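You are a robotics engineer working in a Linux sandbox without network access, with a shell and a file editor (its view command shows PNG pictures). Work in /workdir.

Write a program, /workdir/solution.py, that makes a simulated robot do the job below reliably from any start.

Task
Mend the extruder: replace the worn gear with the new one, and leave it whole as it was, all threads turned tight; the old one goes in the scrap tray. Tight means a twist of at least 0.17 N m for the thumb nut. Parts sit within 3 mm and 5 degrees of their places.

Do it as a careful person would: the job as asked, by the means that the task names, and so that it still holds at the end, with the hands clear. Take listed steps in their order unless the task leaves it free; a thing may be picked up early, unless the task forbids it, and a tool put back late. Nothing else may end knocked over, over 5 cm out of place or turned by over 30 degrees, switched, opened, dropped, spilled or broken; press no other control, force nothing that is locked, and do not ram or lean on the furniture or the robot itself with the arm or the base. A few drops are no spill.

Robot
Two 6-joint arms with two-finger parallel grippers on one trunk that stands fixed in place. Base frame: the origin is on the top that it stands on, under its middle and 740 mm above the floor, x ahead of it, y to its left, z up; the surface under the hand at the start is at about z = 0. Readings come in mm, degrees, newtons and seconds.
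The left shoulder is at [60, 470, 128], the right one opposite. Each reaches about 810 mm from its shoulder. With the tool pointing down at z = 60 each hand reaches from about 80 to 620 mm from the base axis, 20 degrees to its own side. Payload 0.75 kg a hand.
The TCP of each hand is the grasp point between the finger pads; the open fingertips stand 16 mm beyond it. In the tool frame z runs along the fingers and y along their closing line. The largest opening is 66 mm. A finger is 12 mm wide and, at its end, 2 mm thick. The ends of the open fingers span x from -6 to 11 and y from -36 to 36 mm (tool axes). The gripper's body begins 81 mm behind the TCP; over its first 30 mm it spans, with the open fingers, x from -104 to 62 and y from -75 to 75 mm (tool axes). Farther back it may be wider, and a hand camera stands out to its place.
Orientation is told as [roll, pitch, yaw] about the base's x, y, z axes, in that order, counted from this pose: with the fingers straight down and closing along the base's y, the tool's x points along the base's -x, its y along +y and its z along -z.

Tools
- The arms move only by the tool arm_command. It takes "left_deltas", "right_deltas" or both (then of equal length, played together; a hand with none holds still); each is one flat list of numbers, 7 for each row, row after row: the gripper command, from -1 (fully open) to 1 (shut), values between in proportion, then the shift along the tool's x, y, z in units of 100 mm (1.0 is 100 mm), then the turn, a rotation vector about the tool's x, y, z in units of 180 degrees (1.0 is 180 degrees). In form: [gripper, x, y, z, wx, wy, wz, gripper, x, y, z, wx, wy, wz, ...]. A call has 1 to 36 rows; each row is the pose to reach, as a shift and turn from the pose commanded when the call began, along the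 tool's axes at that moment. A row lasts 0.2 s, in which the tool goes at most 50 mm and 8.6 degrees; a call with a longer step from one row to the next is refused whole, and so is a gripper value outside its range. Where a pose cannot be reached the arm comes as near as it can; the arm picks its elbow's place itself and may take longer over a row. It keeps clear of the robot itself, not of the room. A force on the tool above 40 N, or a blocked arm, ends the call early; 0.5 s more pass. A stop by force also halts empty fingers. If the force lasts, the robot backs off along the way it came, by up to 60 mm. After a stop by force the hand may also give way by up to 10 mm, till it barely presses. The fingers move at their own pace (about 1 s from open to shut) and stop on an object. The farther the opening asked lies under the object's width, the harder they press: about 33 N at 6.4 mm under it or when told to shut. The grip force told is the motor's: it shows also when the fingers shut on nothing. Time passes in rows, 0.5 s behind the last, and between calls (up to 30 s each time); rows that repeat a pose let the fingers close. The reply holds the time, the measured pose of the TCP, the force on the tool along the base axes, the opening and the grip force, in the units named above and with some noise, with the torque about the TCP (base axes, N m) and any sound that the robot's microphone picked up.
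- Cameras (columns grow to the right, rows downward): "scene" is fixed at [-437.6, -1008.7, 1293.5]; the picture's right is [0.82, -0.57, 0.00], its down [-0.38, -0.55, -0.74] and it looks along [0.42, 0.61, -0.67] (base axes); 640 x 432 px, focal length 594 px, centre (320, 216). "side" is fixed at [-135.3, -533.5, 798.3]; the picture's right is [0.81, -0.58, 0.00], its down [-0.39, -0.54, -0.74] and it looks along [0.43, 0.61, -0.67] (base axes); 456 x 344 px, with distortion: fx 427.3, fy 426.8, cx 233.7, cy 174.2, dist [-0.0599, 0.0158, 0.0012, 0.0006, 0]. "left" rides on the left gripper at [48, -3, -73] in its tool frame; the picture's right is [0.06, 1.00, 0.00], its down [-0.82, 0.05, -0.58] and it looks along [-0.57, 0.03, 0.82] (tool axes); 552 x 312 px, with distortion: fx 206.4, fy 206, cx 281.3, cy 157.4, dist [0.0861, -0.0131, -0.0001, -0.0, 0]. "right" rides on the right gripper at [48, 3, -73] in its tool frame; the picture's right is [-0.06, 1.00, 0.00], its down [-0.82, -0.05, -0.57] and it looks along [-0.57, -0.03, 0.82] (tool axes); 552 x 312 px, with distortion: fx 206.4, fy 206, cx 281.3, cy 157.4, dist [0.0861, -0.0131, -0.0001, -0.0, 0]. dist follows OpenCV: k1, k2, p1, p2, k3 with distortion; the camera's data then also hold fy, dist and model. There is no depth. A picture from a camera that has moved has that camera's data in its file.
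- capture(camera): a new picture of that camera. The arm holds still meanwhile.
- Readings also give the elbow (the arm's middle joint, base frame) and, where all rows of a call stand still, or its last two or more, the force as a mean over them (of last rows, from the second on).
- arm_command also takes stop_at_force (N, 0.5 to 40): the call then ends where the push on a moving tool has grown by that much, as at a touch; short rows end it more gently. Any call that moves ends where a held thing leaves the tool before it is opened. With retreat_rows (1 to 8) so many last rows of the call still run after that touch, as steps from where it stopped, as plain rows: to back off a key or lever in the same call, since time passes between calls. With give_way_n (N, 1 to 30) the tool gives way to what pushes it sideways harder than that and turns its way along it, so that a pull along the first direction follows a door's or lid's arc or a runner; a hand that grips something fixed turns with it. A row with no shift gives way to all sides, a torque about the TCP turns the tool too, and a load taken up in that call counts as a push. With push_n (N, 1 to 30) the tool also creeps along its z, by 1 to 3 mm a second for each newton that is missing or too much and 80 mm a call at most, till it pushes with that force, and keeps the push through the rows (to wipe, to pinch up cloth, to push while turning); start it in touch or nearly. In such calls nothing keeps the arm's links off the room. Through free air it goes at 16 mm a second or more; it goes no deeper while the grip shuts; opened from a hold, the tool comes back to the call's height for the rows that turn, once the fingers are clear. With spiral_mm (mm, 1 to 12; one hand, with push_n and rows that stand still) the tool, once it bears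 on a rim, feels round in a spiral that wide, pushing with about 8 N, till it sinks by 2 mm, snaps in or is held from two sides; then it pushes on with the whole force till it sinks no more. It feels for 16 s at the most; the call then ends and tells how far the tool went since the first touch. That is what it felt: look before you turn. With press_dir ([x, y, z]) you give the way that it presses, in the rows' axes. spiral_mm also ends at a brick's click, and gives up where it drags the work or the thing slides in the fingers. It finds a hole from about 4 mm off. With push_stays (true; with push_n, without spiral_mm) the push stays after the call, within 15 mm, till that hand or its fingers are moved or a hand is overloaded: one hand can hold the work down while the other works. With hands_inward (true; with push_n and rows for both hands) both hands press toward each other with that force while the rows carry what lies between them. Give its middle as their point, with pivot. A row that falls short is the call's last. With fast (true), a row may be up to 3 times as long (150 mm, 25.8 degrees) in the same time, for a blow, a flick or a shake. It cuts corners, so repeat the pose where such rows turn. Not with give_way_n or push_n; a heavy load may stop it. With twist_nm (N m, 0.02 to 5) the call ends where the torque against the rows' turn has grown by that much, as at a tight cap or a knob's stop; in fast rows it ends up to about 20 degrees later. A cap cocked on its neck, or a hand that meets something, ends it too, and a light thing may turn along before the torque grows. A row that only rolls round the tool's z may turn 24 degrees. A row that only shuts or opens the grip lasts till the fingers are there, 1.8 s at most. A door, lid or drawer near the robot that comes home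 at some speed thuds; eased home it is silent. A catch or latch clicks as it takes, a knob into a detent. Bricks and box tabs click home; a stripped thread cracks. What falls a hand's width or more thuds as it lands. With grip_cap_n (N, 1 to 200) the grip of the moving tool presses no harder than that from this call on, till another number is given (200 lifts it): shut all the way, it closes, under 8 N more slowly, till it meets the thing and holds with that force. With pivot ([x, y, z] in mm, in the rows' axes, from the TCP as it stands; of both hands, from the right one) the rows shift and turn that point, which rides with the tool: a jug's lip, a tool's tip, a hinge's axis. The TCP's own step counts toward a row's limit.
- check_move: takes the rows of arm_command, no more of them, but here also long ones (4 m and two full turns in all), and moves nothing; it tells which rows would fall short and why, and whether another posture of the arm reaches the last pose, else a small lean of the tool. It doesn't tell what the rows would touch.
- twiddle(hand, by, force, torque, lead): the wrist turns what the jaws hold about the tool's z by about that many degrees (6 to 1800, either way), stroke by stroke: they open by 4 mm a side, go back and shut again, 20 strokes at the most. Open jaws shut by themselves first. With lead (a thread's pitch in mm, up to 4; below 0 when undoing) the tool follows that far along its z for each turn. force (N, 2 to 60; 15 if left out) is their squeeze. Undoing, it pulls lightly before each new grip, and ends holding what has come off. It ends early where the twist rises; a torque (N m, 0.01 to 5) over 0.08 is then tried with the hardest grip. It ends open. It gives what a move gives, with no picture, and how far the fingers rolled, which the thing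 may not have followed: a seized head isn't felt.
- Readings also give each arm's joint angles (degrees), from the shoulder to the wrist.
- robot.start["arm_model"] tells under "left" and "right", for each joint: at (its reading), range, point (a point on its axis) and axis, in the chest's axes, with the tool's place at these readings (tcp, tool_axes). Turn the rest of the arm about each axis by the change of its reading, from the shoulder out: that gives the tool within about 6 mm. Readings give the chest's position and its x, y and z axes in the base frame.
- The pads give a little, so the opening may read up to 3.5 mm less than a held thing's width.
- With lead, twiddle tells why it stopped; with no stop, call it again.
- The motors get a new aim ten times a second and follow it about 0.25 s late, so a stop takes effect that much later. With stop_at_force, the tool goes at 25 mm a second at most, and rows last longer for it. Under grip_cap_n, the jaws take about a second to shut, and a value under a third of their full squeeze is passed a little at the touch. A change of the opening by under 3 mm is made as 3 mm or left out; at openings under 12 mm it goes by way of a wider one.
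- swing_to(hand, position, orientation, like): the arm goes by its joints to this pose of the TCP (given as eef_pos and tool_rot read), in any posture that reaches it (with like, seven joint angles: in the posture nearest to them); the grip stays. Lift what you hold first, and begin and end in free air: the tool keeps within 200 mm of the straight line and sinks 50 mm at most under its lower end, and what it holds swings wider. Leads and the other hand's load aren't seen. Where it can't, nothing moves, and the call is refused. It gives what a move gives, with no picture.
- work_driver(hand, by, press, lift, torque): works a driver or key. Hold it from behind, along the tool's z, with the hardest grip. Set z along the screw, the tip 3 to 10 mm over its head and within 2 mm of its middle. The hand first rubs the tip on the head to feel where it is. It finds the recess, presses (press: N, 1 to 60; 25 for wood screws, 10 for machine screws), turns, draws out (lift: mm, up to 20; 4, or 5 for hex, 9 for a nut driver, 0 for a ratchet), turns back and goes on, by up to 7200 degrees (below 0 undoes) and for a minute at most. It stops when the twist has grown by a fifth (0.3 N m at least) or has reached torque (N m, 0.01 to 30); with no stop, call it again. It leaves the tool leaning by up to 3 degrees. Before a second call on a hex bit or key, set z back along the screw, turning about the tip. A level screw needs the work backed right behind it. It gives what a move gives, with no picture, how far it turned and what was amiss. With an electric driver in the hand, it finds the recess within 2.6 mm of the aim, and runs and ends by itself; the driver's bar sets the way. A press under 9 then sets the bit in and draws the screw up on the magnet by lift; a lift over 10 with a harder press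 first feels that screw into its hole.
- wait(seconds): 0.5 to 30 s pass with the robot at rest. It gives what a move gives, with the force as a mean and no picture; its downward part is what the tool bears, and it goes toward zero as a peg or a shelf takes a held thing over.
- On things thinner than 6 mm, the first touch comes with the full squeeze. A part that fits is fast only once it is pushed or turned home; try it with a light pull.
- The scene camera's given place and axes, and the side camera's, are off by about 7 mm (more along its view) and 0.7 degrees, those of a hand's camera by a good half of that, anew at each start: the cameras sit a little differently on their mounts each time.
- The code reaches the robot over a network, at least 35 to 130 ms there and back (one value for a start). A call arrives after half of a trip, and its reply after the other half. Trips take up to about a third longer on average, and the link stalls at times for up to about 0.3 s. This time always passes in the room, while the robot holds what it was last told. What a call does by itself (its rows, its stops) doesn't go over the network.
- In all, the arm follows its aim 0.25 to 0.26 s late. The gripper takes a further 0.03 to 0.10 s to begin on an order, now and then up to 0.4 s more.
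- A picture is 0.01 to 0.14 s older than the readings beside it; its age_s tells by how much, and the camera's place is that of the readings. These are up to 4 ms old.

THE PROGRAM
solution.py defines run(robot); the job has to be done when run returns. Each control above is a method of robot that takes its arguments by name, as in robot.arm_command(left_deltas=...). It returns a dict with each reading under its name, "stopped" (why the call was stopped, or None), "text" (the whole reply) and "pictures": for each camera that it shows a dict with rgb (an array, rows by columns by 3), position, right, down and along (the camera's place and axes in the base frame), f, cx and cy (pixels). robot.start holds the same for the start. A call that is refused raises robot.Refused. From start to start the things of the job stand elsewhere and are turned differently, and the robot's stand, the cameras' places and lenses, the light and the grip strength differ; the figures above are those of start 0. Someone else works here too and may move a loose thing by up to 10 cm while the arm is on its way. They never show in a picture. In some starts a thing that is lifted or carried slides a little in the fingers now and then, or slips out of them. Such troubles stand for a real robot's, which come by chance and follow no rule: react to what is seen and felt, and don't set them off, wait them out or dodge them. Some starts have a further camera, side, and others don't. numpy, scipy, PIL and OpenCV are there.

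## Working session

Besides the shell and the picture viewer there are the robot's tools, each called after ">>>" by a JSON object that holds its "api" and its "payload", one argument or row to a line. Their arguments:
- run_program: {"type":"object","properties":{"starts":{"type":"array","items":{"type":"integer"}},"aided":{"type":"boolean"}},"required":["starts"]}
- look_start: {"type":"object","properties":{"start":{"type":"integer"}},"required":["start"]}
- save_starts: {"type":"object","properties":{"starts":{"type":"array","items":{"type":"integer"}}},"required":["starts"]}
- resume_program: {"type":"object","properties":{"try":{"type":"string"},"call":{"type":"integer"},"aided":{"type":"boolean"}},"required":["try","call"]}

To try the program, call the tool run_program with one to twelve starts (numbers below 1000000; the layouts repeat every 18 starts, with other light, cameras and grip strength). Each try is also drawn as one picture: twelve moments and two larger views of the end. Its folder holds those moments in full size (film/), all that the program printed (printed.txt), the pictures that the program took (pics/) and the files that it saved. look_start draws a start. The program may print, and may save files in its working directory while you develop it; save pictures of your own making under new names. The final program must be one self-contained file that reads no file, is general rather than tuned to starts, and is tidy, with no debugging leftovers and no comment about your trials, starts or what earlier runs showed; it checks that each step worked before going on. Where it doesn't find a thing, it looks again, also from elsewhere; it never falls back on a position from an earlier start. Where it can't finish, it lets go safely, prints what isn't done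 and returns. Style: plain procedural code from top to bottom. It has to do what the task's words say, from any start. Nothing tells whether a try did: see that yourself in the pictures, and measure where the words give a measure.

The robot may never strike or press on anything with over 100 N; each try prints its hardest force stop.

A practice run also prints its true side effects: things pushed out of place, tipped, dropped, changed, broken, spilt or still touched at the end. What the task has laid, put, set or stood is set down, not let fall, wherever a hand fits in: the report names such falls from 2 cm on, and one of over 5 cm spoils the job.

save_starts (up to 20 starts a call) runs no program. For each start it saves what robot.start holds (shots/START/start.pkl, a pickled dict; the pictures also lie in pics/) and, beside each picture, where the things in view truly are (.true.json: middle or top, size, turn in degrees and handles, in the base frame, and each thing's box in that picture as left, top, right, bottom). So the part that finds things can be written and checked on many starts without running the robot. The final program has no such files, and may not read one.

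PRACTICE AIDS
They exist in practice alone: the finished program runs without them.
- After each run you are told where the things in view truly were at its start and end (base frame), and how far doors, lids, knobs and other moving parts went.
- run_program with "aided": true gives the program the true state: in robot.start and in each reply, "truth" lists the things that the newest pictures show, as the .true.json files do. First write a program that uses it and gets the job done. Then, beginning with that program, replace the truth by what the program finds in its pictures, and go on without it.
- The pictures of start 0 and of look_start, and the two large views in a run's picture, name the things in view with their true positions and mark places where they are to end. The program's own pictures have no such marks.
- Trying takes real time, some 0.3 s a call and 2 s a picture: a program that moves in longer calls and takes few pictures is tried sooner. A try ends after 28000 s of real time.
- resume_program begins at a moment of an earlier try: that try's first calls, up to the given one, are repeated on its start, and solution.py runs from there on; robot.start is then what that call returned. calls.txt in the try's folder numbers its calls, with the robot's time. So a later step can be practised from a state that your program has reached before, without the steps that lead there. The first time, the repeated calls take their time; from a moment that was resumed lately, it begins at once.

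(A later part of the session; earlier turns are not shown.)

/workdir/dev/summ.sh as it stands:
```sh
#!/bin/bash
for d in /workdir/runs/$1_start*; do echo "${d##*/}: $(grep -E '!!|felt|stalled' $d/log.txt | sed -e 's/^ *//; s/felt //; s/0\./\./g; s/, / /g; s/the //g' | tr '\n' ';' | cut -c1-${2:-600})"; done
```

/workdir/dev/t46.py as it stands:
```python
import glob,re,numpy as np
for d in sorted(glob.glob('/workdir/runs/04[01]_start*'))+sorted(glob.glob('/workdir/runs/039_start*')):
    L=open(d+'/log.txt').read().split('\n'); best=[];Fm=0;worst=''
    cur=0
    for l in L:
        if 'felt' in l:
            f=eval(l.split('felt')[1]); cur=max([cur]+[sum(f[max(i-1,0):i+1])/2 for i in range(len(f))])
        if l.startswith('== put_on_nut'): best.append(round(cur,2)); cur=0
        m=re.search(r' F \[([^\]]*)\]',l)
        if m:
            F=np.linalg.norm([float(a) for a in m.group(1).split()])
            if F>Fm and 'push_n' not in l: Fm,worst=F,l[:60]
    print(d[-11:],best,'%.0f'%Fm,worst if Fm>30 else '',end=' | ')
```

>>> {"api": "run_program", "payload": {
  "starts": [91,98,99,100,101,102,103,104,105,106,107,108]
}}

```text
start 91: the program ran to its end; ended at 1217 s after 834 calls; force stops 0; side effects: none; picture: runs/045_start91/film.png
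truly, at the start (base frame, mm): extruder middle [205.0, 118.0, 50.0], turned -139.0 degrees; new gear middle [329.0, 481.0, 15.0], turned -115.0 degrees; idler lever middle [172.0, 105.0, 73.0], turned -139.0 degrees; extruder cover middle [213.0, 126.0, 83.0], turned -139.0 degrees; thumb nut middle [254.0, 162.0, 93.0], turned -139.0 degrees; thumb nut middle [184.0, 79.0, 92.0], turned -139.0 degrees; feed knob middle [223.0, 135.0, 99.0], turned -139.0 degrees; worn gear middle [199.0, 114.0, 68.0], turned -139.0 degrees; extruder tray top [292.0, -132.0, 4.0], turned -75.0 degrees; extruder leaflet middle [531.0, 39.0, 133.0], turned -93.0 degrees; scrap tray middle [292.0, -132.0, 8.0], turned -75.0 degrees; extruder spares tray middle [329.0, 481.0, 8.0], turned -115.0 degrees
truly, at the end (base frame, mm): extruder middle [203.0, 120.0, 50.0], turned -139.0 degrees; new gear middle [197.0, 115.0, 68.0], turned 103.0 degrees; idler lever middle [170.0, 106.0, 73.0], turned -139.0 degrees; extruder cover middle [212.0, 126.0, 83.0], turned -139.0 degrees; thumb nut middle [253.0, 163.0, 92.0], turned 9.0 degrees; thumb nut middle [182.0, 80.0, 92.0], turned -85.0 degrees; feed knob middle [222.0, 136.0, 99.0], turned -139.0 degrees; worn gear middle [289.0, -134.0, 15.0], turned -134.0 degrees; extruder tray top [292.0, -132.0, 4.0], turned -75.0 degrees; extruder spares tray middle [329.0, 481.0, 8.0], turned -115.0 degrees; scrap tray middle [292.0, -132.0, 8.0], turned -75.0 degrees; extruder leaflet middle [531.0, 39.0, 133.0], turned -93.0 degrees

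start 98: the program ran to its end; ended at 1219 s after 893 calls; force stops 0; side effects: none; picture: runs/045_start98/film.png
truly, at the start (base frame, mm): extruder middle [350.0, 105.0, 50.0], turned -124.0 degrees; new gear middle [362.0, 425.0, 15.0], turned -63.0 degrees; idler lever middle [321.0, 84.0, 73.0], turned -124.0 degrees; extruder cover middle [356.0, 115.0, 83.0], turned -124.0 degrees; thumb nut middle [386.0, 160.0, 93.0], turned -124.0 degrees; thumb nut middle [340.0, 62.0, 92.0], turned -124.0 degrees; feed knob middle [364.0, 126.0, 99.0], turned -124.0 degrees; worn gear middle [346.0, 100.0, 68.0], turned -124.0 degrees; extruder tray top [319.0, -136.0, 4.0], turned -118.0 degrees; scrap tray middle [319.0, -136.0, 8.0], turned -118.0 degrees; extruder leaflet middle [599.0, 121.0, 133.0], turned -93.0 degrees; extruder spares tray middle [362.0, 425.0, 8.0], turned -63.0 degrees
truly, at the end (base frame, mm): extruder middle [343.0, 108.0, 50.0], turned -127.0 degrees; new gear middle [339.0, 102.0, 68.0], turned -175.0 degrees; idler lever middle [314.0, 88.0, 73.0], turned -127.0 degrees; extruder cover middle [351.0, 117.0, 83.0], turned -127.0 degrees; thumb nut middle [383.0, 160.0, 92.0], turned -115.0 degrees; thumb nut middle [331.0, 64.0, 92.0], turned -38.0 degrees; feed knob middle [359.0, 127.0, 99.0], turned -127.0 degrees; worn gear middle [318.0, -135.0, 15.0], turned -150.0 degrees; extruder tray top [319.0, -136.0, 4.0], turned -118.0 degrees; extruder spares tray middle [362.0, 425.0, 8.0], turned -63.0 degrees; scrap tray middle [319.0, -136.0, 8.0], turned -118.0 degrees

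start 99: the program ran to its end; ended at 1166 s after 845 calls; force stops 0; side effects: none; picture: runs/045_start99/film.png
truly, at the start (base frame, mm): extruder middle [248.0, 138.0, 50.0], turned -85.0 degrees; new gear middle [317.0, 374.0, 15.0], turned -80.0 degrees; idler lever middle [239.0, 104.0, 73.0], turned -85.0 degrees; extruder cover middle [248.0, 149.0, 83.0], turned -85.0 degrees; thumb nut middle [243.0, 204.0, 93.0], turned -85.0 degrees; thumb nut middle [268.0, 98.0, 92.0], turned -85.0 degrees; feed knob middle [246.0, 163.0, 99.0], turned -85.0 degrees; worn gear middle [249.0, 132.0, 68.0], turned -85.0 degrees; extruder tray top [262.0, -212.0, 4.0], turned -106.0 degrees; scrap tray middle [262.0, -212.0, 8.0], turned -106.0 degrees; extruder spares tray middle [317.0, 374.0, 8.0], turned -80.0 degrees; extruder leaflet middle [588.0, 142.0, 133.0], turned -98.0 degrees
truly, at the end (base frame, mm): extruder middle [248.0, 139.0, 50.0], turned -86.0 degrees; new gear middle [249.0, 132.0, 68.0], turned -146.0 degrees; idler lever middle [239.0, 104.0, 73.0], turned -86.0 degrees; extruder cover middle [248.0, 149.0, 83.0], turned -86.0 degrees; thumb nut middle [243.0, 205.0, 92.0], turned -59.0 degrees; thumb nut middle [267.0, 98.0, 92.0], turned 27.0 degrees; feed knob middle [246.0, 164.0, 99.0], turned 140.0 degrees; worn gear middle [260.0, -211.0, 15.0], turned -90.0 degrees; extruder tray top [262.0, -212.0, 4.0], turned -106.0 degrees; extruder spares tray middle [317.0, 374.0, 8.0], turned -80.0 degrees; scrap tray middle [262.0, -212.0, 8.0], turned -106.0 degrees; extruder leaflet middle [588.0, 142.0, 133.0], turned -98.0 degrees

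start 100: the program ran to its end; ended at 1124 s after 792 calls; force stops 0; side effects: none; picture: runs/045_start100/film.png
truly, at the start (base frame, mm): extruder middle [221.0, 178.0, 50.0], turned -105.0 degrees; new gear middle [277.0, 433.0, 15.0], turned -69.0 degrees; idler lever middle [201.0, 149.0, 73.0], turned -105.0 degrees; extruder cover middle [223.0, 189.0, 83.0], turned -105.0 degrees; thumb nut middle [237.0, 242.0, 93.0], turned -105.0 degrees; thumb nut middle [225.0, 133.0, 92.0], turned -105.0 degrees; feed knob middle [227.0, 202.0, 99.0], turned -105.0 degrees; worn gear middle [219.0, 171.0, 68.0], turned -105.0 degrees; extruder tray top [406.0, -155.0, 4.0], turned -91.0 degrees; extruder spares tray middle [277.0, 433.0, 8.0], turned -69.0 degrees; extruder leaflet middle [513.0, 223.0, 133.0], turned -86.0 degrees; spool stand leaflet middle [525.0, -815.0, 173.0], turned -90.0 degrees; scrap tray middle [406.0, -155.0, 8.0], turned -91.0 degrees
truly, at the end (base frame, mm): extruder middle [220.0, 178.0, 50.0], turned -105.0 degrees; new gear middle [218.0, 172.0, 68.0], turned -165.0 degrees; idler lever middle [200.0, 148.0, 73.0], turned -104.0 degrees; extruder cover middle [223.0, 188.0, 83.0], turned -104.0 degrees; thumb nut middle [237.0, 242.0, 92.0], turned -97.0 degrees; thumb nut middle [225.0, 134.0, 92.0], turned 24.0 degrees; feed knob middle [226.0, 203.0, 99.0], turned -104.0 degrees; worn gear middle [405.0, -154.0, 15.0], turned -89.0 degrees; extruder tray top [406.0, -155.0, 4.0], turned -91.0 degrees; extruder spares tray middle [277.0, 433.0, 8.0], turned -69.0 degrees; extruder leaflet middle [513.0, 223.0, 133.0], turned -86.0 degrees; scrap tray middle [406.0, -155.0, 8.0], turned -91.0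 degrees

start 101: the program ran to its end; ended at 1144 s after 851 calls; force stops 0; side effects: none; picture: runs/045_start101/film.png
truly, at the start (base frame, mm): extruder middle [242.0, 30.0, 50.0], turned -70.0 degrees; new gear middle [266.0, 314.0, 15.0], turned -71.0 degrees; idler lever middle [242.0, -5.0, 73.0], turned -70.0 degrees; extruder cover middle [238.0, 41.0, 83.0], turned -70.0 degrees; thumb nut middle [219.0, 92.0, 93.0], turned -70.0 degrees; thumb nut middle [271.0, -4.0, 92.0], turned -70.0 degrees; feed knob middle [233.0, 54.0, 99.0], turned -70.0 degrees; worn gear middle [244.0, 24.0, 68.0], turned -70.0 degrees; extruder tray top [289.0, -240.0, 4.0], turned -67.0 degrees; scrap tray middle [289.0, -240.0, 8.0], turned -67.0 degrees; extruder spares tray middle [266.0, 314.0, 8.0], turned -71.0 degrees; extruder leaflet middle [605.0, 28.0, 133.0], turned -87.0 degrees
truly, at the end (base frame, mm): extruder middle [246.0, 34.0, 50.0], turned -66.0 degrees; new gear middle [249.0, 28.0, 68.0], turned -88.0 degrees; idler lever middle [249.0, -1.0, 73.0], turned -66.0 degrees; extruder cover middle [241.0, 43.0, 83.0], turned -66.0 degrees; thumb nut middle [219.0, 95.0, 92.0], turned 173.0 degrees; thumb nut middle [277.0, 2.0, 92.0], turned 119.0 degrees; feed knob middle [236.0, 57.0, 99.0], turned -66.0 degrees; worn gear middle [285.0, -240.0, 15.0], turned 179.0 degrees; extruder tray top [289.0, -240.0, 4.0], turned -67.0 degrees; extruder spares tray middle [266.0, 314.0, 8.0], turned -71.0 degrees; scrap tray middle [289.0, -240.0, 8.0], turned -67.0 degrees

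start 102: the program ran to its end; ended at 1283 s after 941 calls; force stops 0; side effects: none; picture: runs/045_start102/film.png
truly, at the start (base frame, mm): extruder middle [332.0, 81.0, 50.0], turned -141.0 degrees; new gear middle [428.0, 339.0, 15.0], turned -90.0 degrees; idler lever middle [299.0, 70.0, 73.0], turned -141.0 degrees; extruder cover middle [341.0, 88.0, 83.0], turned -141.0 degrees; thumb nut middle [384.0, 122.0, 93.0], turned -141.0 degrees; thumb nut middle [309.0, 42.0, 92.0], turned -141.0 degrees; feed knob middle [352.0, 97.0, 99.0], turned -141.0 degrees; worn gear middle [327.0, 77.0, 68.0], turned -141.0 degrees; extruder tray top [283.0, -268.0, 4.0], turned -57.0 degrees; extruder spares tray middle [428.0, 339.0, 8.0], turned -90.0 degrees; extruder leaflet middle [566.0, -17.0, 133.0], turned -95.0 degrees; scrap tray middle [283.0, -268.0, 8.0], turned -57.0 degrees
truly, at the end (base frame, mm): extruder middle [322.0, 88.0, 50.0], turned -148.0 degrees; new gear middle [316.0, 84.0, 68.0], turned 141.0 degrees; idler lever middle [288.0, 81.0, 73.0], turned -148.0 degrees; extruder cover middle [332.0, 94.0, 83.0], turned -149.0 degrees; thumb nut middle [378.0, 123.0, 92.0], turned -167.0 degrees; thumb nut middle [295.0, 52.0, 92.0], turned -116.0 degrees; feed knob middle [343.0, 101.0, 99.0], turned -148.0 degrees; worn gear middle [282.0, -270.0, 15.0], turned -135.0 degrees; extruder tray top [283.0, -268.0, 4.0], turned -57.0 degrees; scrap tray middle [283.0, -268.0, 8.0], turned -57.0 degrees; extruder spares tray middle [428.0, 339.0, 8.0], turned -90.0 degrees

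start 103: the program ran to its end; ended at 1207 s after 862 calls; force stops 0; side effects: none; picture: runs/045_start103/film.png
truly, at the start (base frame, mm): extruder middle [322.0, 142.0, 50.0], turned -122.0 degrees; new gear middle [309.0, 405.0, 15.0], turned -112.0 degrees; idler lever middle [294.0, 120.0, 73.0], turned -122.0 degrees; extruder cover middle [328.0, 151.0, 83.0], turned -122.0 degrees; thumb nut middle [358.0, 198.0, 93.0], turned -122.0 degrees; thumb nut middle [313.0, 98.0, 92.0], turned -122.0 degrees; feed knob middle [336.0, 163.0, 99.0], turned -122.0 degrees; worn gear middle [319.0, 136.0, 68.0], turned -122.0 degrees; extruder tray top [221.0, -150.0, 4.0], turned -91.0 degrees; scrap tray middle [221.0, -150.0, 8.0], turned -91.0 degrees; extruder spares tray middle [309.0, 405.0, 8.0], turned -112.0 degrees; extruder leaflet middle [545.0, 170.0, 133.0], turned -87.0 degrees
truly, at the end (base frame, mm): extruder middle [319.0, 145.0, 50.0], turned -121.0 degrees; new gear middle [316.0, 139.0, 68.0], turned 143.0 degrees; idler lever middle [293.0, 123.0, 73.0], turned -121.0 degrees; extruder cover middle [326.0, 155.0, 83.0], turned -121.0 degrees; thumb nut middle [354.0, 202.0, 92.0], turned 33.0 degrees; thumb nut middle [311.0, 101.0, 92.0], turned -2.0 degrees; feed knob middle [332.0, 166.0, 99.0], turned -134.0 degrees; worn gear middle [222.0, -148.0, 15.0], turned -129.0 degrees; extruder tray top [221.0, -150.0, 4.0], turned -91.0 degrees; extruder spares tray middle [309.0, 405.0, 8.0], turned -112.0 degrees; scrap tray middle [221.0, -150.0, 8.0], turned -91.0 degrees; extruder leaflet middle [545.0, 170.0, 133.0], turned -87.0 degrees

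start 104: the program ran to its end; ended at 1234 s after 895 calls; force stops 0; side effects: none; picture: runs/045_start104/film.png
truly, at the start (base frame, mm): extruder middle [304.0, -51.0, 50.0], turned -78.0 degrees; new gear middle [339.0, 281.0, 15.0], turned -79.0 degrees; idler lever middle [300.0, -86.0, 73.0], turned -78.0 degrees; extruder cover middle [302.0, -40.0, 83.0], turned -78.0 degrees; thumb nut middle [290.0, 14.0, 93.0], turned -78.0 degrees; thumb nut middle [329.0, -88.0, 92.0], turned -78.0 degrees; feed knob middle [299.0, -26.0, 99.0], turned -78.0 degrees; worn gear middle [306.0, -57.0, 68.0], turned -78.0 degrees; extruder tray top [429.0, -296.0, 4.0], turned -57.0 degrees; scrap tray middle [429.0, -296.0, 8.0], turned -57.0 degrees; extruder leaflet middle [553.0, 65.0, 133.0], turned -91.0 degrees; extruder spares tray middle [339.0, 281.0, 8.0], turned -79.0 degrees
truly, at the end (base frame, mm): extruder middle [306.0, -46.0, 50.0], turned -80.0 degrees; new gear middle [307.0, -52.0, 68.0], turned -115.0 degrees; idler lever middle [300.0, -80.0, 73.0], turned -80.0 degrees; extruder cover middle [305.0, -34.0, 83.0], turned -80.0 degrees; thumb nut middle [294.0, 19.0, 92.0], turned -42.0 degrees; thumb nut middle [329.0, -85.0, 92.0], turned -37.0 degrees; feed knob middle [301.0, -21.0, 99.0], turned -79.0 degrees; worn gear middle [428.0, -294.0, 15.0], turned -180.0 degrees; extruder tray top [429.0, -296.0, 4.0], turned -57.0 degrees; extruder spares tray middle [339.0, 281.0, 8.0], turned -79.0 degrees; scrap tray middle [429.0, -296.0, 8.0], turned -57.0 degrees; extruder leaflet middle [553.0, 65.0, 133.0], turned -91.0 degrees

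start 105: the program ran to its end; ended at 1217 s after 854 calls; force stops 0; side effects: none; picture: runs/045_start105/film.png
truly, at the start (base frame, mm): extruder middle [312.0, 22.0, 50.0], turned -85.0 degrees; new gear middle [348.0, 362.0, 15.0], turned -128.0 degrees; idler lever middle [303.0, -13.0, 73.0], turned -85.0 degrees; extruder cover middle [311.0, 33.0, 83.0], turned -85.0 degrees; thumb nut middle [306.0, 87.0, 93.0], turned -85.0 degrees; thumb nut middle [332.0, -19.0, 92.0], turned -85.0 degrees; feed knob middle [310.0, 47.0, 99.0], turned -85.0 degrees; worn gear middle [313.0, 15.0, 68.0], turned -85.0 degrees; extruder tray top [445.0, -275.0, 4.0], turned -103.0 degrees; scrap tray middle [445.0, -275.0, 8.0], turned -103.0 degrees; extruder leaflet middle [588.0, 148.0, 133.0], turned -91.0 degrees; extruder spares tray middle [348.0, 362.0, 8.0], turned -128.0 degrees
truly, at the end (base frame, mm): extruder middle [313.0, 19.0, 50.0], turned -86.0 degrees; new gear middle [314.0, 12.0, 68.0], turned 166.0 degrees; idler lever middle [304.0, -14.0, 73.0], turned -86.0 degrees; extruder cover middle [313.0, 30.0, 83.0], turned -86.0 degrees; thumb nut middle [309.0, 85.0, 92.0], turned -45.0 degrees; thumb nut middle [332.0, -22.0, 92.0], turned -115.0 degrees; feed knob middle [312.0, 44.0, 99.0], turned -86.0 degrees; worn gear middle [442.0, -277.0, 15.0], turned 177.0 degrees; extruder tray top [445.0, -275.0, 4.0], turned -103.0 degrees; extruder spares tray middle [348.0, 362.0, 8.0], turned -128.0 degrees; scrap tray middle [445.0, -275.0, 8.0], turned -103.0 degrees; extruder leaflet middle [588.0, 148.0, 133.0], turned -91.0 degrees

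start 106: the program ran to its end; ended at 1113 s after 787 calls; force stops 0; side effects: none; picture: runs/045_start106/film.png
truly, at the start (base frame, mm): extruder middle [209.0, 209.0, 50.0], turned -85.0 degrees; new gear middle [409.0, 466.0, 15.0], turned -92.0 degrees; idler lever middle [199.0, 175.0, 73.0], turned -85.0 degrees; extruder cover middle [208.0, 220.0, 83.0], turned -85.0 degrees; thumb nut middle [203.0, 275.0, 93.0], turned -85.0 degrees; thumb nut middle [228.0, 168.0, 92.0], turned -85.0 degrees; feed knob middle [207.0, 234.0, 99.0], turned -85.0 degrees; worn gear middle [209.0, 202.0, 68.0], turned -85.0 degrees; extruder tray top [258.0, -94.0, 4.0], turned -68.0 degrees; extruder spares tray middle [409.0, 466.0, 8.0], turned -92.0 degrees; spool stand leaflet middle [525.0, -815.0, 173.0], turned -90.0 degrees; scrap tray middle [258.0, -94.0, 8.0], turned -68.0 degrees
truly, at the end (base frame, mm): extruder middle [208.0, 209.0, 50.0], turned -86.0 degrees; new gear middle [209.0, 202.0, 68.0], turned 178.0 degrees; idler lever middle [200.0, 175.0, 73.0], turned -85.0 degrees; extruder cover middle [207.0, 220.0, 83.0], turned -86.0 degrees; thumb nut middle [203.0, 275.0, 92.0], turned 31.0 degrees; thumb nut middle [228.0, 169.0, 92.0], turned 77.0 degrees; feed knob middle [206.0, 234.0, 99.0], turned -85.0 degrees; worn gear middle [256.0, -97.0, 15.0], turned -164.0 degrees; extruder tray top [258.0, -94.0, 4.0], turned -68.0 degrees; extruder spares tray middle [409.0, 466.0, 8.0], turned -92.0 degrees; scrap tray middle [258.0, -94.0, 8.0], turned -68.0 degrees; extruder leaflet middle [515.0, 63.0, 133.0], turned -92.0 degrees

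start 107: the program ran to its end; ended at 1190 s after 868 calls; force stops 0; side effects: none; picture: runs/045_start107/film.png
truly, at the start (base frame, mm): extruder middle [302.0, 88.0, 50.0], turned -155.0 degrees; new gear middle [386.0, 397.0, 15.0], turned -121.0 degrees; idler lever middle [267.0, 85.0, 73.0], turned -155.0 degrees; extruder cover middle [312.0, 93.0, 83.0], turned -155.0 degrees; thumb nut middle [362.0, 116.0, 93.0], turned -155.0 degrees; thumb nut middle [271.0, 56.0, 92.0], turned -155.0 degrees; feed knob middle [325.0, 99.0, 99.0], turned -155.0 degrees; worn gear middle [296.0, 85.0, 68.0], turned -155.0 degrees; extruder tray top [280.0, -179.0, 4.0], turned -116.0 degrees; scrap tray middle [280.0, -179.0, 8.0], turned -116.0 degrees; extruder leaflet middle [552.0, 44.0, 133.0], turned -95.0 degrees; extruder spares tray middle [386.0, 397.0, 8.0], turned -121.0 degrees
truly, at the end (base frame, mm): extruder middle [297.0, 94.0, 50.0], turned -155.0 degrees; new gear middle [291.0, 92.0, 68.0], turned -84.0 degrees; idler lever middle [262.0, 91.0, 73.0], turned -155.0 degrees; extruder cover middle [307.0, 98.0, 83.0], turned -155.0 degrees; thumb nut middle [357.0, 122.0, 92.0], turned 138.0 degrees; thumb nut middle [265.0, 62.0, 92.0], turned -133.0 degrees; feed knob middle [319.0, 105.0, 99.0], turned -155.0 degrees; worn gear middle [283.0, -181.0, 15.0], turned 0.0 degrees; extruder tray top [280.0, -179.0, 4.0], turned -116.0 degrees; extruder spares tray middle [386.0, 397.0, 8.0], turned -121.0 degrees; scrap tray middle [280.0, -179.0, 8.0], turned -116.0 degrees; extruder leaflet middle [552.0, 44.0, 133.0], turned -95.0 degrees

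start 108: the program ran to its end; ended at 1184 s after 878 calls; force stops 0; side effects: none; picture: runs/045_start108/film.png
truly, at the start (base frame, mm): extruder middle [242.0, 126.0, 50.0], turned -50.0 degrees; new gear middle [309.0, 370.0, 15.0], turned -112.0 degrees; idler lever middle [254.0, 93.0, 73.0], turned -50.0 degrees; extruder cover middle [235.0, 135.0, 83.0], turned -50.0 degrees; thumb nut middle [200.0, 177.0, 93.0], turned -50.0 degrees; thumb nut middle [281.0, 104.0, 92.0], turned -50.0 degrees; feed knob middle [226.0, 146.0, 99.0], turned -50.0 degrees; worn gear middle [246.0, 121.0, 68.0], turned -50.0 degrees; extruder tray top [404.0, -216.0, 4.0], turned -99.0 degrees; scrap tray middle [404.0, -216.0, 8.0], turned -99.0 degrees; extruder leaflet middle [579.0, 141.0, 133.0], turned -95.0 degrees; extruder spares tray middle [309.0, 370.0, 8.0], turned -112.0 degrees
truly, at the end (base frame, mm): extruder middle [242.0, 129.0, 50.0], turned -49.0 degrees; new gear middle [247.0, 124.0, 68.0], turned -146.0 degrees; idler lever middle [255.0, 95.0, 73.0], turned -49.0 degrees; extruder cover middle [234.0, 137.0, 83.0], turned -49.0 degrees; thumb nut middle [199.0, 179.0, 92.0], turned -158.0 degrees; thumb nut middle [282.0, 108.0, 92.0], turned -56.0 degrees; feed knob middle [226.0, 148.0, 99.0], turned -50.0 degrees; worn gear middle [401.0, -216.0, 15.0], turned -135.0 degrees; extruder tray top [404.0, -216.0, 4.0], turned -99.0 degrees; extruder spares tray middle [309.0, 370.0, 8.0], turned -112.0 degrees; scrap tray middle [404.0, -216.0, 8.0], turned -99.0 degrees; extruder leaflet middle [579.0, 141.0, 133.0], turned -95.0 degrees
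```

```bash
cd /workdir/dev; ./summ.sh 045 300; python3 t46.py 045 2>&1 | tail -15; cat ../runs/045_start*/printed.txt
```

```text
045_start100: [.11 .08 .2 .25 .28];[.25 .36];[.2 .28 .26 .2 .19];[.17 .2 .13 .19 .27];[.2 .24 .34 .37];stalled [-.   .3  9.4];
045_start101: !! new gear is not where it was;[.2 .29 .35];[.1 .15 .14 .18 .18];[.16 .2 .24 .29 .24];[.3 .29];stalled [.1 .1 9.3];
045_start102: [.18 .14 .12 .07 .19];[.14 .22 .25 .25 .35];[.11 .16 .14 .1 .2];[.2 .22 .27 .29 .34];
045_start103: [.16 .14 .09 .23 .24];[.3 .29];[.21 .23 .29 .32];!! knob is not where it was;
045_start104: [.25 .24 .28 .33];[.22 .24 .23 .21 .15];[.18 .08 .09 .19 .31];[.19 .29 .3];stalled [ .1  1.  1.1];
045_start105: [.16 .15 .18 .23 .22];[.29 .3];!! nut B is not where it was;[.38 .33];stalled [ .3 -.   9.9];
045_start106: [.2 .28 .32];[.21 .21 .23 .27 .41];stalled [-.2  .7  9. ];
045_start107: [.15 .18 .21 .28 .27];[.25 .29 .29 .37];stalled [-1.2  .6 12. ];[.18 .26 .26 .28 .35];
045_start108: [.21 .22 .3 .23 .19];[.23 .23 .19 .13 .13];[.24 .22 .26 .32 .37];[.2 .16 .16 .12 .15];[.12 .18 .23 .29 .29];[.29 .32];
045_start91: [.19 .12 .12 .12 .23];[.16 .26 .3 .35];[.14 .22 .25 .29 .4];
045_start98: !! nut A is not where it was;[.1 .23 .27 .38];[.16 .21 .24 .24 .3];[.31 .36];
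045_start99: [.23 .31 .36];stalled [ .8  .1 12.4];[.25 .25 .26 .23 .18];[.24 .17 .06 .19 .16];[.16 .23 .3 .34];!! knob is not where it was;
040_start65 [0.34, 0.34] 21  | 040_start66 [0.31, 0.33] 18  | 040_start67 [0.32, 0.33] 20  | 040_start68 [0.3, 0.3] 22  | 040_start69 [0.3, 0.32] 27  | 040_start70 [0.31, 0.32] 17  | 040_start71 [0.32, 0.33] 16  | 040_start72 [0.32, 0.32] 18  | 040_start73 [0.33, 0.34] 16  | 040_start74 [0.32, 0.3] 22  | 040_start75 [0.32, 0.3] 21  | 040_start76 [0.32, 0.3] 21  | 041_start51 [0.34, 0.33] 24  | 041_start69 [0.3, 0.3] 23  | 041_start77 [0.32, 0.3] 27  | 041_start78 [0.32, 0.32] 24  | 041_start79 [0.29, 0.32] 21  | 041_start80 [0.3, 0.29] 20  | 041_start81 [0.36, 0.32] 20  | 041_start82 [0.3, 0.3] 16  | 041_start83 [0.3, 0.34] 23  | 041_start84 [0.31, 0.31] 20  | 041_start86 [0.34, 0.33] 22  | 041_start87 [0.3, 0.31] 22  | 039_start43 [0.32, 0.35] 18  | 039_start54 [0.32, 0.32] 15  | 039_start55 [0.3, 0.29] 17  | 039_start56 [0.32, 0.29] 23  | 039_start57 [0.32, 0.32] 25  | 039_start58 [0.32, 0.3] 20  | 039_start59 [0.3, 0.3] 26  | 039_start60 [0.3, 0.31] 20  | 039_start61 [0.35, 0.33] 22  | 039_start62 [0.3, 0.32] 20  | 039_start63 [0.29, 0.3] 15  | 039_start64 [0.3, 0.31] 15  | 
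```

>>> {"api": "run_program", "payload": {
  "starts": [109,110,111,112,113,114,115,116,117,118,119,120]
}}

```text
start 109: the program ran to its end; ended at 1159 s after 837 calls; force stops 0; side effects: none; picture: runs/046_start109/film.png
truly, at the start (base frame, mm): extruder middle [205.0, 118.0, 50.0], turned -139.0 degrees; new gear middle [329.0, 481.0, 15.0], turned -115.0 degrees; idler lever middle [172.0, 105.0, 73.0], turned -139.0 degrees; extruder cover middle [213.0, 126.0, 83.0], turned -139.0 degrees; thumb nut middle [254.0, 162.0, 93.0], turned -139.0 degrees; thumb nut middle [184.0, 79.0, 92.0], turned -139.0 degrees; feed knob middle [223.0, 135.0, 99.0], turned -139.0 degrees; worn gear middle [199.0, 114.0, 68.0], turned -139.0 degrees; extruder tray top [292.0, -132.0, 4.0], turned -75.0 degrees; extruder spares tray middle [329.0, 481.0, 8.0], turned -115.0 degrees; spool stand leaflet middle [525.0, -815.0, 173.0], turned -90.0 degrees; extruder leaflet middle [531.0, 38.0, 133.0], turned -93.0 degrees; scrap tray middle [292.0, -132.0, 8.0], turned -75.0 degrees
truly, at the end (base frame, mm): extruder middle [203.0, 120.0, 50.0], turned -139.0 degrees; new gear middle [198.0, 115.0, 68.0], turned 102.0 degrees; idler lever middle [170.0, 106.0, 73.0], turned -138.0 degrees; extruder cover middle [212.0, 126.0, 83.0], turned -139.0 degrees; thumb nut middle [252.0, 163.0, 92.0], turned -157.0 degrees; thumb nut middle [182.0, 80.0, 92.0], turned -25.0 degrees; feed knob middle [222.0, 136.0, 99.0], turned -139.0 degrees; worn gear middle [295.0, -130.0, 15.0], turned -29.0 degrees; extruder tray top [292.0, -132.0, 4.0], turned -75.0 degrees; extruder spares tray middle [329.0, 481.0, 8.0], turned -115.0 degrees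; scrap tray middle [292.0, -132.0, 8.0], turned -75.0 degrees; extruder leaflet middle [531.0, 38.0, 133.0], turned -93.0 degrees

start 110: the program ran to its end; ended at 1170 s after 848 calls; force stops 0; side effects: none; picture: runs/046_start110/film.png
truly, at the start (base frame, mm): extruder middle [359.0, 84.0, 50.0], turned -85.0 degrees; new gear middle [266.0, 397.0, 15.0], turned -112.0 degrees; idler lever middle [351.0, 49.0, 73.0], turned -85.0 degrees; extruder cover middle [358.0, 95.0, 83.0], turned -85.0 degrees; thumb nut middle [353.0, 149.0, 93.0], turned -85.0 degrees; thumb nut middle [379.0, 43.0, 92.0], turned -85.0 degrees; feed knob middle [357.0, 109.0, 99.0], turned -85.0 degrees; worn gear middle [360.0, 77.0, 68.0], turned -85.0 degrees; extruder tray top [271.0, -186.0, 4.0], turned -55.0 degrees; scrap tray middle [271.0, -186.0, 8.0], turned -55.0 degrees; extruder spares tray middle [266.0, 397.0, 8.0], turned -112.0 degrees; extruder leaflet middle [610.0, 78.0, 133.0], turned -87.0 degrees
truly, at the end (base frame, mm): extruder middle [357.0, 83.0, 50.0], turned -87.0 degrees; new gear middle [358.0, 76.0, 68.0], turned 177.0 degrees; idler lever middle [348.0, 49.0, 73.0], turned -87.0 degrees; extruder cover middle [358.0, 93.0, 83.0], turned -87.0 degrees; thumb nut middle [354.0, 149.0, 92.0], turned -43.0 degrees; thumb nut middle [375.0, 42.0, 92.0], turned 12.0 degrees; feed knob middle [356.0, 108.0, 99.0], turned -87.0 degrees; worn gear middle [270.0, -188.0, 15.0], turned -135.0 degrees; extruder tray top [271.0, -186.0, 4.0], turned -55.0 degrees; extruder spares tray middle [266.0, 397.0, 8.0], turned -112.0 degrees; scrap tray middle [271.0, -186.0, 8.0], turned -55.0 degrees

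start 111: the program ran to its end; ended at 1174 s after 874 calls; force stops 0; side effects: none; picture: runs/046_start111/film.png
truly, at the start (base frame, mm): extruder middle [220.0, 105.0, 50.0], turned -51.0 degrees; new gear middle [390.0, 348.0, 15.0], turned -91.0 degrees; idler lever middle [232.0, 72.0, 73.0], turned -51.0 degrees; extruder cover middle [213.0, 114.0, 83.0], turned -51.0 degrees; thumb nut middle [178.0, 156.0, 93.0], turned -51.0 degrees; thumb nut middle [259.0, 83.0, 92.0], turned -51.0 degrees; feed knob middle [204.0, 125.0, 99.0], turned -51.0 degrees; worn gear middle [225.0, 100.0, 68.0], turned -51.0 degrees; extruder tray top [249.0, -209.0, 4.0], turned -64.0 degrees; extruder leaflet middle [510.0, -35.0, 133.0], turned -91.0 degrees; extruder spares tray middle [390.0, 348.0, 8.0], turned -91.0 degrees; scrap tray middle [249.0, -209.0, 8.0], turned -64.0 degrees
truly, at the end (base frame, mm): extruder middle [220.0, 110.0, 50.0], turned -49.0 degrees; new gear middle [225.0, 106.0, 68.0], turned -121.0 degrees; idler lever middle [233.0, 78.0, 73.0], turned -49.0 degrees; extruder cover middle [212.0, 119.0, 83.0], turned -49.0 degrees; thumb nut middle [177.0, 160.0, 92.0], turned -58.0 degrees; thumb nut middle [260.0, 89.0, 92.0], turned -61.0 degrees; feed knob middle [204.0, 129.0, 99.0], turned -50.0 degrees; worn gear middle [246.0, -211.0, 15.0], turned -92.0 degrees; extruder tray top [249.0, -209.0, 4.0], turned -64.0 degrees; scrap tray middle [249.0, -209.0, 8.0], turned -64.0 degrees; extruder spares tray middle [390.0, 348.0, 8.0], turned -91.0 degrees; extruder leaflet middle [510.0, -35.0, 133.0], turned -91.0 degrees

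start 112: the program ran to its end; ended at 1225 s after 890 calls; force stops 0; side effects: none; picture: runs/046_start112/film.png
truly, at the start (base frame, mm): extruder middle [310.0, 64.0, 50.0], turned -103.0 degrees; new gear middle [292.0, 386.0, 15.0], turned -89.0 degrees; idler lever middle [291.0, 35.0, 73.0], turned -103.0 degrees; extruder cover middle [313.0, 75.0, 83.0], turned -103.0 degrees; thumb nut middle [325.0, 129.0, 93.0], turned -103.0 degrees; thumb nut middle [317.0, 20.0, 92.0], turned -103.0 degrees; feed knob middle [316.0, 89.0, 99.0], turned -103.0 degrees; worn gear middle [309.0, 58.0, 68.0], turned -103.0 degrees; extruder tray top [434.0, -207.0, 4.0], turned -65.0 degrees; scrap tray middle [434.0, -207.0, 8.0], turned -65.0 degrees; extruder leaflet middle [605.0, 193.0, 133.0], turned -91.0 degrees; extruder spares tray middle [292.0, 386.0, 8.0], turned -89.0 degrees
truly, at the end (base frame, mm): extruder middle [304.0, 65.0, 50.0], turned -106.0 degrees; new gear middle [302.0, 58.0, 68.0], turned -177.0 degrees; idler lever middle [284.0, 36.0, 73.0], turned -106.0 degrees; extruder cover middle [308.0, 75.0, 83.0], turned -106.0 degrees; thumb nut middle [323.0, 128.0, 92.0], turned -93.0 degrees; thumb nut middle [308.0, 20.0, 92.0], turned -15.0 degrees; feed knob middle [311.0, 89.0, 99.0], turned -107.0 degrees; worn gear middle [432.0, -209.0, 15.0], turned -163.0 degrees; extruder tray top [434.0, -207.0, 4.0], turned -65.0 degrees; extruder spares tray middle [292.0, 386.0, 8.0], turned -89.0 degrees; scrap tray middle [434.0, -207.0, 8.0], turned -65.0 degrees; extruder leaflet middle [605.0, 193.0, 133.0], turned -91.0 degrees

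start 113: the program ran to its end; ended at 1165 s after 843 calls; force stops 0; side effects: none; picture: runs/046_start113/film.png
truly, at the start (base frame, mm): extruder middle [263.0, 50.0, 50.0], turned -132.0 degrees; new gear middle [278.0, 418.0, 15.0], turned -90.0 degrees; idler lever middle [231.0, 33.0, 73.0], turned -132.0 degrees; extruder cover middle [270.0, 58.0, 83.0], turned -132.0 degrees; thumb nut middle [307.0, 99.0, 93.0], turned -132.0 degrees; thumb nut middle [246.0, 8.0, 92.0], turned -132.0 degrees; feed knob middle [279.0, 68.0, 99.0], turned -132.0 degrees; worn gear middle [258.0, 45.0, 68.0], turned -132.0 degrees; extruder tray top [283.0, -227.0, 4.0], turned -75.0 degrees; scrap tray middle [283.0, -227.0, 8.0], turned -75.0 degrees; extruder leaflet middle [526.0, 47.0, 133.0], turned -87.0 degrees; extruder spares tray middle [278.0, 418.0, 8.0], turned -90.0 degrees
truly, at the end (base frame, mm): extruder middle [262.0, 51.0, 50.0], turned -132.0 degrees; new gear middle [257.0, 46.0, 68.0], turned 156.0 degrees; idler lever middle [231.0, 34.0, 73.0], turned -132.0 degrees; extruder cover middle [269.0, 59.0, 83.0], turned -132.0 degrees; thumb nut middle [306.0, 100.0, 92.0], turned -154.0 degrees; thumb nut middle [246.0, 9.0, 92.0], turned -68.0 degrees; feed knob middle [278.0, 70.0, 99.0], turned -132.0 degrees; worn gear middle [280.0, -227.0, 15.0], turned -179.0 degrees; extruder tray top [283.0, -227.0, 4.0], turned -75.0 degrees; extruder spares tray middle [278.0, 418.0, 8.0], turned -90.0 degrees; scrap tray middle [283.0, -227.0, 8.0], turned -75.0 degrees; extruder leaflet middle [526.0, 47.0, 133.0], turned -87.0 degrees

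start 114: the program ran to its end; ended at 1395 s after 1001 calls; force stops 0; side effects: none; picture: runs/046_start114/film.png
truly, at the start (base frame, mm): extruder middle [305.0, 138.0, 50.0], turned -51.0 degrees; new gear middle [293.0, 402.0, 15.0], turned -88.0 degrees; idler lever middle [316.0, 104.0, 73.0], turned -51.0 degrees; extruder cover middle [298.0, 146.0, 83.0], turned -51.0 degrees; thumb nut middle [264.0, 189.0, 93.0], turned -51.0 degrees; thumb nut middle [344.0, 115.0, 92.0], turned -51.0 degrees; feed knob middle [289.0, 157.0, 99.0], turned -51.0 degrees; worn gear middle [309.0, 132.0, 68.0], turned -51.0 degrees; extruder tray top [303.0, -190.0, 4.0], turned -115.0 degrees; scrap tray middle [303.0, -190.0, 8.0], turned -115.0 degrees; extruder leaflet middle [565.0, 146.0, 133.0], turned -94.0 degrees; extruder spares tray middle [293.0, 402.0, 8.0], turned -88.0 degrees
truly, at the end (base frame, mm): extruder middle [306.0, 139.0, 50.0], turned -51.0 degrees; new gear middle [310.0, 134.0, 68.0], turned -122.0 degrees; idler lever middle [317.0, 106.0, 73.0], turned -51.0 degrees; extruder cover middle [299.0, 147.0, 83.0], turned -51.0 degrees; thumb nut middle [264.0, 190.0, 92.0], turned -145.0 degrees; thumb nut middle [345.0, 117.0, 92.0], turned 172.0 degrees; feed knob middle [290.0, 159.0, 99.0], turned -51.0 degrees; worn gear middle [303.0, -190.0, 15.0], turned -135.0 degrees; extruder tray top [303.0, -190.0, 4.0], turned -115.0 degrees; extruder spares tray middle [293.0, 402.0, 8.0], turned -88.0 degrees; scrap tray middle [303.0, -190.0, 8.0], turned -115.0 degrees; extruder leaflet middle [565.0, 146.0, 133.0], turned -94.0 degrees

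start 115: the program ran to its end; ended at 1233 s after 843 calls; force stops 0; side effects: none; picture: runs/046_start115/film.png
truly, at the start (base frame, mm): extruder middle [269.0, 99.0, 50.0], turned -94.0 degrees; new gear middle [369.0, 438.0, 15.0], turned -120.0 degrees; idler lever middle [255.0, 67.0, 73.0], turned -94.0 degrees; extruder cover middle [270.0, 110.0, 83.0], turned -94.0 degrees; thumb nut middle [274.0, 165.0, 93.0], turned -94.0 degrees; thumb nut middle [282.0, 56.0, 92.0], turned -94.0 degrees; feed knob middle [271.0, 124.0, 99.0], turned -94.0 degrees; worn gear middle [269.0, 92.0, 68.0], turned -94.0 degrees; extruder tray top [162.0, -165.0, 4.0], turned -71.0 degrees; extruder leaflet middle [463.0, 48.0, 133.0], turned -86.0 degrees; scrap tray middle [162.0, -165.0, 8.0], turned -71.0 degrees; extruder spares tray middle [369.0, 438.0, 8.0], turned -120.0 degrees
truly, at the end (base frame, mm): extruder middle [268.0, 100.0, 50.0], turned -96.0 degrees; new gear middle [267.0, 93.0, 68.0], turned 145.0 degrees; idler lever middle [253.0, 68.0, 73.0], turned -95.0 degrees; extruder cover middle [269.0, 111.0, 83.0], turned -96.0 degrees; thumb nut middle [274.0, 166.0, 92.0], turned -82.0 degrees; thumb nut middle [280.0, 57.0, 92.0], turned 59.0 degrees; feed knob middle [270.0, 125.0, 99.0], turned -96.0 degrees; worn gear middle [164.0, -165.0, 15.0], turned 164.0 degrees; extruder tray top [162.0, -165.0, 4.0], turned -71.0 degrees; extruder spares tray middle [369.0, 438.0, 8.0], turned -120.0 degrees; scrap tray middle [162.0, -165.0, 8.0], turned -71.0 degrees; extruder leaflet middle [463.0, 48.0, 133.0], turned -86.0 degrees

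start 116: the program ran to its end; ended at 1219 s after 881 calls; force stops 0; side effects: none; picture: runs/046_start116/film.png
truly, at the start (base frame, mm): extruder middle [350.0, 105.0, 50.0], turned -124.0 degrees; new gear middle [361.0, 426.0, 15.0], turned -63.0 degrees; idler lever middle [321.0, 84.0, 73.0], turned -124.0 degrees; extruder cover middle [356.0, 115.0, 83.0], turned -124.0 degrees; thumb nut middle [386.0, 160.0, 93.0], turned -124.0 degrees; thumb nut middle [340.0, 62.0, 92.0], turned -124.0 degrees; feed knob middle [364.0, 126.0, 99.0], turned -124.0 degrees; worn gear middle [346.0, 100.0, 68.0], turned -124.0 degrees; extruder tray top [319.0, -136.0, 4.0], turned -118.0 degrees; scrap tray middle [319.0, -136.0, 8.0], turned -118.0 degrees; extruder leaflet middle [599.0, 121.0, 133.0], turned -93.0 degrees; extruder spares tray middle [361.0, 426.0, 8.0], turned -63.0 degrees
truly, at the end (base frame, mm): extruder middle [347.0, 108.0, 50.0], turned -124.0 degrees; new gear middle [343.0, 103.0, 68.0], turned -172.0 degrees; idler lever middle [318.0, 87.0, 73.0], turned -124.0 degrees; extruder cover middle [354.0, 117.0, 83.0], turned -124.0 degrees; thumb nut middle [384.0, 162.0, 92.0], turned -125.0 degrees; thumb nut middle [336.0, 64.0, 92.0], turned -36.0 degrees; feed knob middle [361.0, 129.0, 99.0], turned -124.0 degrees; worn gear middle [319.0, -135.0, 15.0], turned -149.0 degrees; extruder tray top [319.0, -136.0, 4.0], turned -118.0 degrees; extruder spares tray middle [361.0, 426.0, 8.0], turned -63.0 degrees; scrap tray middle [319.0, -136.0, 8.0], turned -118.0 degrees; extruder leaflet middle [599.0, 121.0, 133.0], turned -93.0 degrees

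start 117: the program ran to its end; ended at 1108 s after 788 calls; force stops 0; side effects: none; picture: runs/046_start117/film.png
truly, at the start (base frame, mm): extruder middle [248.0, 138.0, 50.0], turned -85.0 degrees; new gear middle [317.0, 374.0, 15.0], turned -80.0 degrees; idler lever middle [239.0, 104.0, 73.0], turned -85.0 degrees; extruder cover middle [248.0, 149.0, 83.0], turned -85.0 degrees; thumb nut middle [243.0, 204.0, 93.0], turned -85.0 degrees; thumb nut middle [268.0, 98.0, 92.0], turned -85.0 degrees; feed knob middle [246.0, 163.0, 99.0], turned -85.0 degrees; worn gear middle [249.0, 132.0, 68.0], turned -85.0 degrees; extruder tray top [262.0, -212.0, 4.0], turned -106.0 degrees; scrap tray middle [262.0, -212.0, 8.0], turned -106.0 degrees; extruder spares tray middle [317.0, 374.0, 8.0], turned -80.0 degrees; extruder leaflet middle [588.0, 142.0, 133.0], turned -98.0 degrees; spool stand leaflet middle [575.0, -865.0, 173.0], turned -90.0 degrees
truly, at the end (base frame, mm): extruder middle [249.0, 139.0, 50.0], turned -85.0 degrees; new gear middle [249.0, 132.0, 68.0], turned -146.0 degrees; idler lever middle [240.0, 104.0, 73.0], turned -85.0 degrees; extruder cover middle [249.0, 150.0, 83.0], turned -85.0 degrees; thumb nut middle [243.0, 204.0, 92.0], turned -58.0 degrees; thumb nut middle [268.0, 98.0, 92.0], turned 14.0 degrees; feed knob middle [247.0, 163.0, 99.0], turned -86.0 degrees; worn gear middle [259.0, -213.0, 15.0], turned 164.0 degrees; extruder tray top [262.0, -212.0, 4.0], turned -106.0 degrees; extruder spares tray middle [317.0, 374.0, 8.0], turned -80.0 degrees; scrap tray middle [262.0, -212.0, 8.0], turned -106.0 degrees; extruder leaflet middle [588.0, 142.0, 133.0], turned -98.0 degrees

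start 118: the program ran to its end; ended at 1072 s after 788 calls; force stops 0; side effects: none; picture: runs/046_start118/film.png
truly, at the start (base frame, mm): extruder middle [221.0, 178.0, 50.0], turned -105.0 degrees; new gear middle [277.0, 433.0, 15.0], turned -69.0 degrees; idler lever middle [201.0, 149.0, 73.0], turned -105.0 degrees; extruder cover middle [223.0, 189.0, 83.0], turned -105.0 degrees; thumb nut middle [237.0, 242.0, 93.0], turned -105.0 degrees; thumb nut middle [225.0, 133.0, 92.0], turned -105.0 degrees; feed knob middle [227.0, 202.0, 99.0], turned -105.0 degrees; worn gear middle [219.0, 171.0, 68.0], turned -105.0 degrees; extruder tray top [406.0, -155.0, 4.0], turned -91.0 degrees; extruder spares tray middle [277.0, 433.0, 8.0], turned -69.0 degrees; extruder leaflet middle [513.0, 223.0, 133.0], turned -86.0 degrees; spool stand leaflet middle [525.0, -815.0, 173.0], turned -90.0 degrees; scrap tray middle [406.0, -155.0, 8.0], turned -91.0 degrees
truly, at the end (base frame, mm): extruder middle [219.0, 179.0, 50.0], turned -104.0 degrees; new gear middle [218.0, 172.0, 68.0], turned -164.0 degrees; idler lever middle [200.0, 149.0, 73.0], turned -104.0 degrees; extruder cover middle [222.0, 189.0, 83.0], turned -103.0 degrees; thumb nut middle [235.0, 243.0, 92.0], turned -129.0 degrees; thumb nut middle [225.0, 134.0, 92.0], turned 22.0 degrees; feed knob middle [225.0, 203.0, 99.0], turned -104.0 degrees; worn gear middle [402.0, -153.0, 15.0], turned -87.0 degrees; extruder tray top [406.0, -155.0, 4.0], turned -91.0 degrees; extruder spares tray middle [277.0, 433.0, 8.0], turned -69.0 degrees; extruder leaflet middle [513.0, 223.0, 133.0], turned -86.0 degrees; scrap tray middle [406.0, -155.0, 8.0], turned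 -91.0 degrees

start 119: the program ran to its end; ended at 1402 s after 1008 calls; force stops 0; side effects: none; picture: runs/046_start119/film.png
truly, at the start (base frame, mm): extruder middle [242.0, 30.0, 50.0], turned -70.0 degrees; new gear middle [266.0, 314.0, 15.0], turned -71.0 degrees; idler lever middle [242.0, -5.0, 73.0], turned -70.0 degrees; extruder cover middle [238.0, 41.0, 83.0], turned -70.0 degrees; thumb nut middle [219.0, 92.0, 93.0], turned -70.0 degrees; thumb nut middle [271.0, -4.0, 92.0], turned -70.0 degrees; feed knob middle [233.0, 54.0, 99.0], turned -70.0 degrees; worn gear middle [244.0, 24.0, 68.0], turned -70.0 degrees; extruder tray top [289.0, -240.0, 4.0], turned -67.0 degrees; scrap tray middle [289.0, -240.0, 8.0], turned -67.0 degrees; extruder leaflet middle [605.0, 28.0, 133.0], turned -87.0 degrees; extruder spares tray middle [266.0, 314.0, 8.0], turned -71.0 degrees
truly, at the end (base frame, mm): extruder middle [249.0, 43.0, 50.0], turned -61.0 degrees; new gear middle [253.0, 37.0, 68.0], turned -97.0 degrees; idler lever middle [255.0, 8.0, 73.0], turned -60.0 degrees; extruder cover middle [245.0, 52.0, 83.0], turned -60.0 degrees; thumb nut middle [217.0, 100.0, 92.0], turned 128.0 degrees; thumb nut middle [284.0, 14.0, 92.0], turned 128.0 degrees; feed knob middle [237.0, 65.0, 99.0], turned -60.0 degrees; worn gear middle [285.0, -241.0, 15.0], turned 179.0 degrees; extruder tray top [289.0, -240.0, 4.0], turned -67.0 degrees; extruder spares tray middle [266.0, 314.0, 8.0], turned -71.0 degrees; scrap tray middle [289.0, -240.0, 8.0], turned -67.0 degrees

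start 120: the program ran to its end; ended at 1174 s after 874 calls; force stops 0; side effects: none; picture: runs/046_start120/film.png
truly, at the start (base frame, mm): extruder middle [332.0, 81.0, 50.0], turned -141.0 degrees; new gear middle [428.0, 339.0, 15.0], turned -90.0 degrees; idler lever middle [299.0, 70.0, 73.0], turned -141.0 degrees; extruder cover middle [341.0, 88.0, 83.0], turned -141.0 degrees; thumb nut middle [384.0, 122.0, 93.0], turned -141.0 degrees; thumb nut middle [309.0, 42.0, 92.0], turned -141.0 degrees; feed knob middle [352.0, 97.0, 99.0], turned -141.0 degrees; worn gear middle [327.0, 77.0, 68.0], turned -141.0 degrees; extruder tray top [283.0, -268.0, 4.0], turned -57.0 degrees; extruder spares tray middle [428.0, 339.0, 8.0], turned -90.0 degrees; extruder leaflet middle [566.0, -17.0, 133.0], turned -95.0 degrees; scrap tray middle [283.0, -268.0, 8.0], turned -57.0 degrees
truly, at the end (base frame, mm): extruder middle [330.0, 83.0, 50.0], turned -142.0 degrees; new gear middle [325.0, 79.0, 68.0], turned 147.0 degrees; idler lever middle [297.0, 71.0, 73.0], turned -142.0 degrees; extruder cover middle [339.0, 89.0, 83.0], turned -142.0 degrees; thumb nut middle [382.0, 124.0, 92.0], turned -159.0 degrees; thumb nut middle [307.0, 44.0, 92.0], turned -62.0 degrees; feed knob middle [350.0, 99.0, 99.0], turned -141.0 degrees; worn gear middle [282.0, -269.0, 15.0], turned -135.0 degrees; extruder tray top [283.0, -268.0, 4.0], turned -57.0 degrees; scrap tray middle [283.0, -268.0, 8.0], turned -57.0 degrees; extruder spares tray middle [428.0, 339.0, 8.0], turned -90.0 degrees
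```

```bash
cd /workdir/dev; ./summ.sh 046 300; cat ../runs/046_start*/printed.txt
```

```text
046_start109: !! lever is not where it was;[.21 .22 .3 .3];[.13 .17 .16 .32 .28];stalled [.  2.2 9.9];
046_start110: [.16 .14 .16 .23 .25];[.23 .26 .28 .3 .34];[.14 .07 .1 .21 .21];[.18 .22 .27 .31 .34];
046_start111: [.2 .2 .15 .12 .23];[.17 .19 .25 .34];[.15 .13 .05 .15 .16];[.15 .21 .32 .2 .35];[.24 .31 .38];
046_start112: !! lever is not where it was;[.18 .26 .29 .33];[.19 .23 .26 .22 .32];[.31 .3];
046_start113: stalled [ .2  1.2 12.3];[.26 .22 .33 .29];[.11 .14 .11 .1 .16];[.13 .21 .22 .25 .29];[.25 .3 .29];
046_start114: !! nut B slipped out of fingers;[.17 .31 .25 .18 .18];[.16 .16 .13 .18 .22];[.22 .29 .34];[.11 .2 .19 .26 .23];[.21 .32 .26 .31 .31];stalled [-.4  .4  9.3];
046_start115: [.26 .2 .31 .3];[.15 .17 .14 .15 .2];[.15 .21 .28 .23 .26];[.32 .34];stalled [ .7  .7 1.2];
046_start116: [.1 .03 .15 .21 .27];[.19 .28 .27 .32];[.15 .23 .21 .28 .3];[.26 .26 .27 .23 .16];[.17 .09 .11 .2 .31];[.23 .37];
046_start117: [.14 .21 .3 .35];[.13 .19 .23 .26 .25];[.29 .33];stalled [.2 .4 9.7];
046_start118: !! lever is not where it was;[.15 .09 .18 .18 .25];[.27 .28 .33];[.28 .28 .32];
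046_start119: stalled [ .8 -.5 19.6];!! cover slipped out of fingers;stalled [ .5  .9 14. ];!! cover doesn't go down to its seat;[.07 .17 .18 .22 .24];[.22 .23 .27 .33];[.11 .06 .18 .21 .22];[.24 .25 .36];
046_start120: !! cover is not where it was;[.05 .12 .13 .21 .26];[.18 .23 .27 .33];[.17 .26 .23 .2 .2];[.13 .14 .03 .19 .18];[.2 .27 .33];
```

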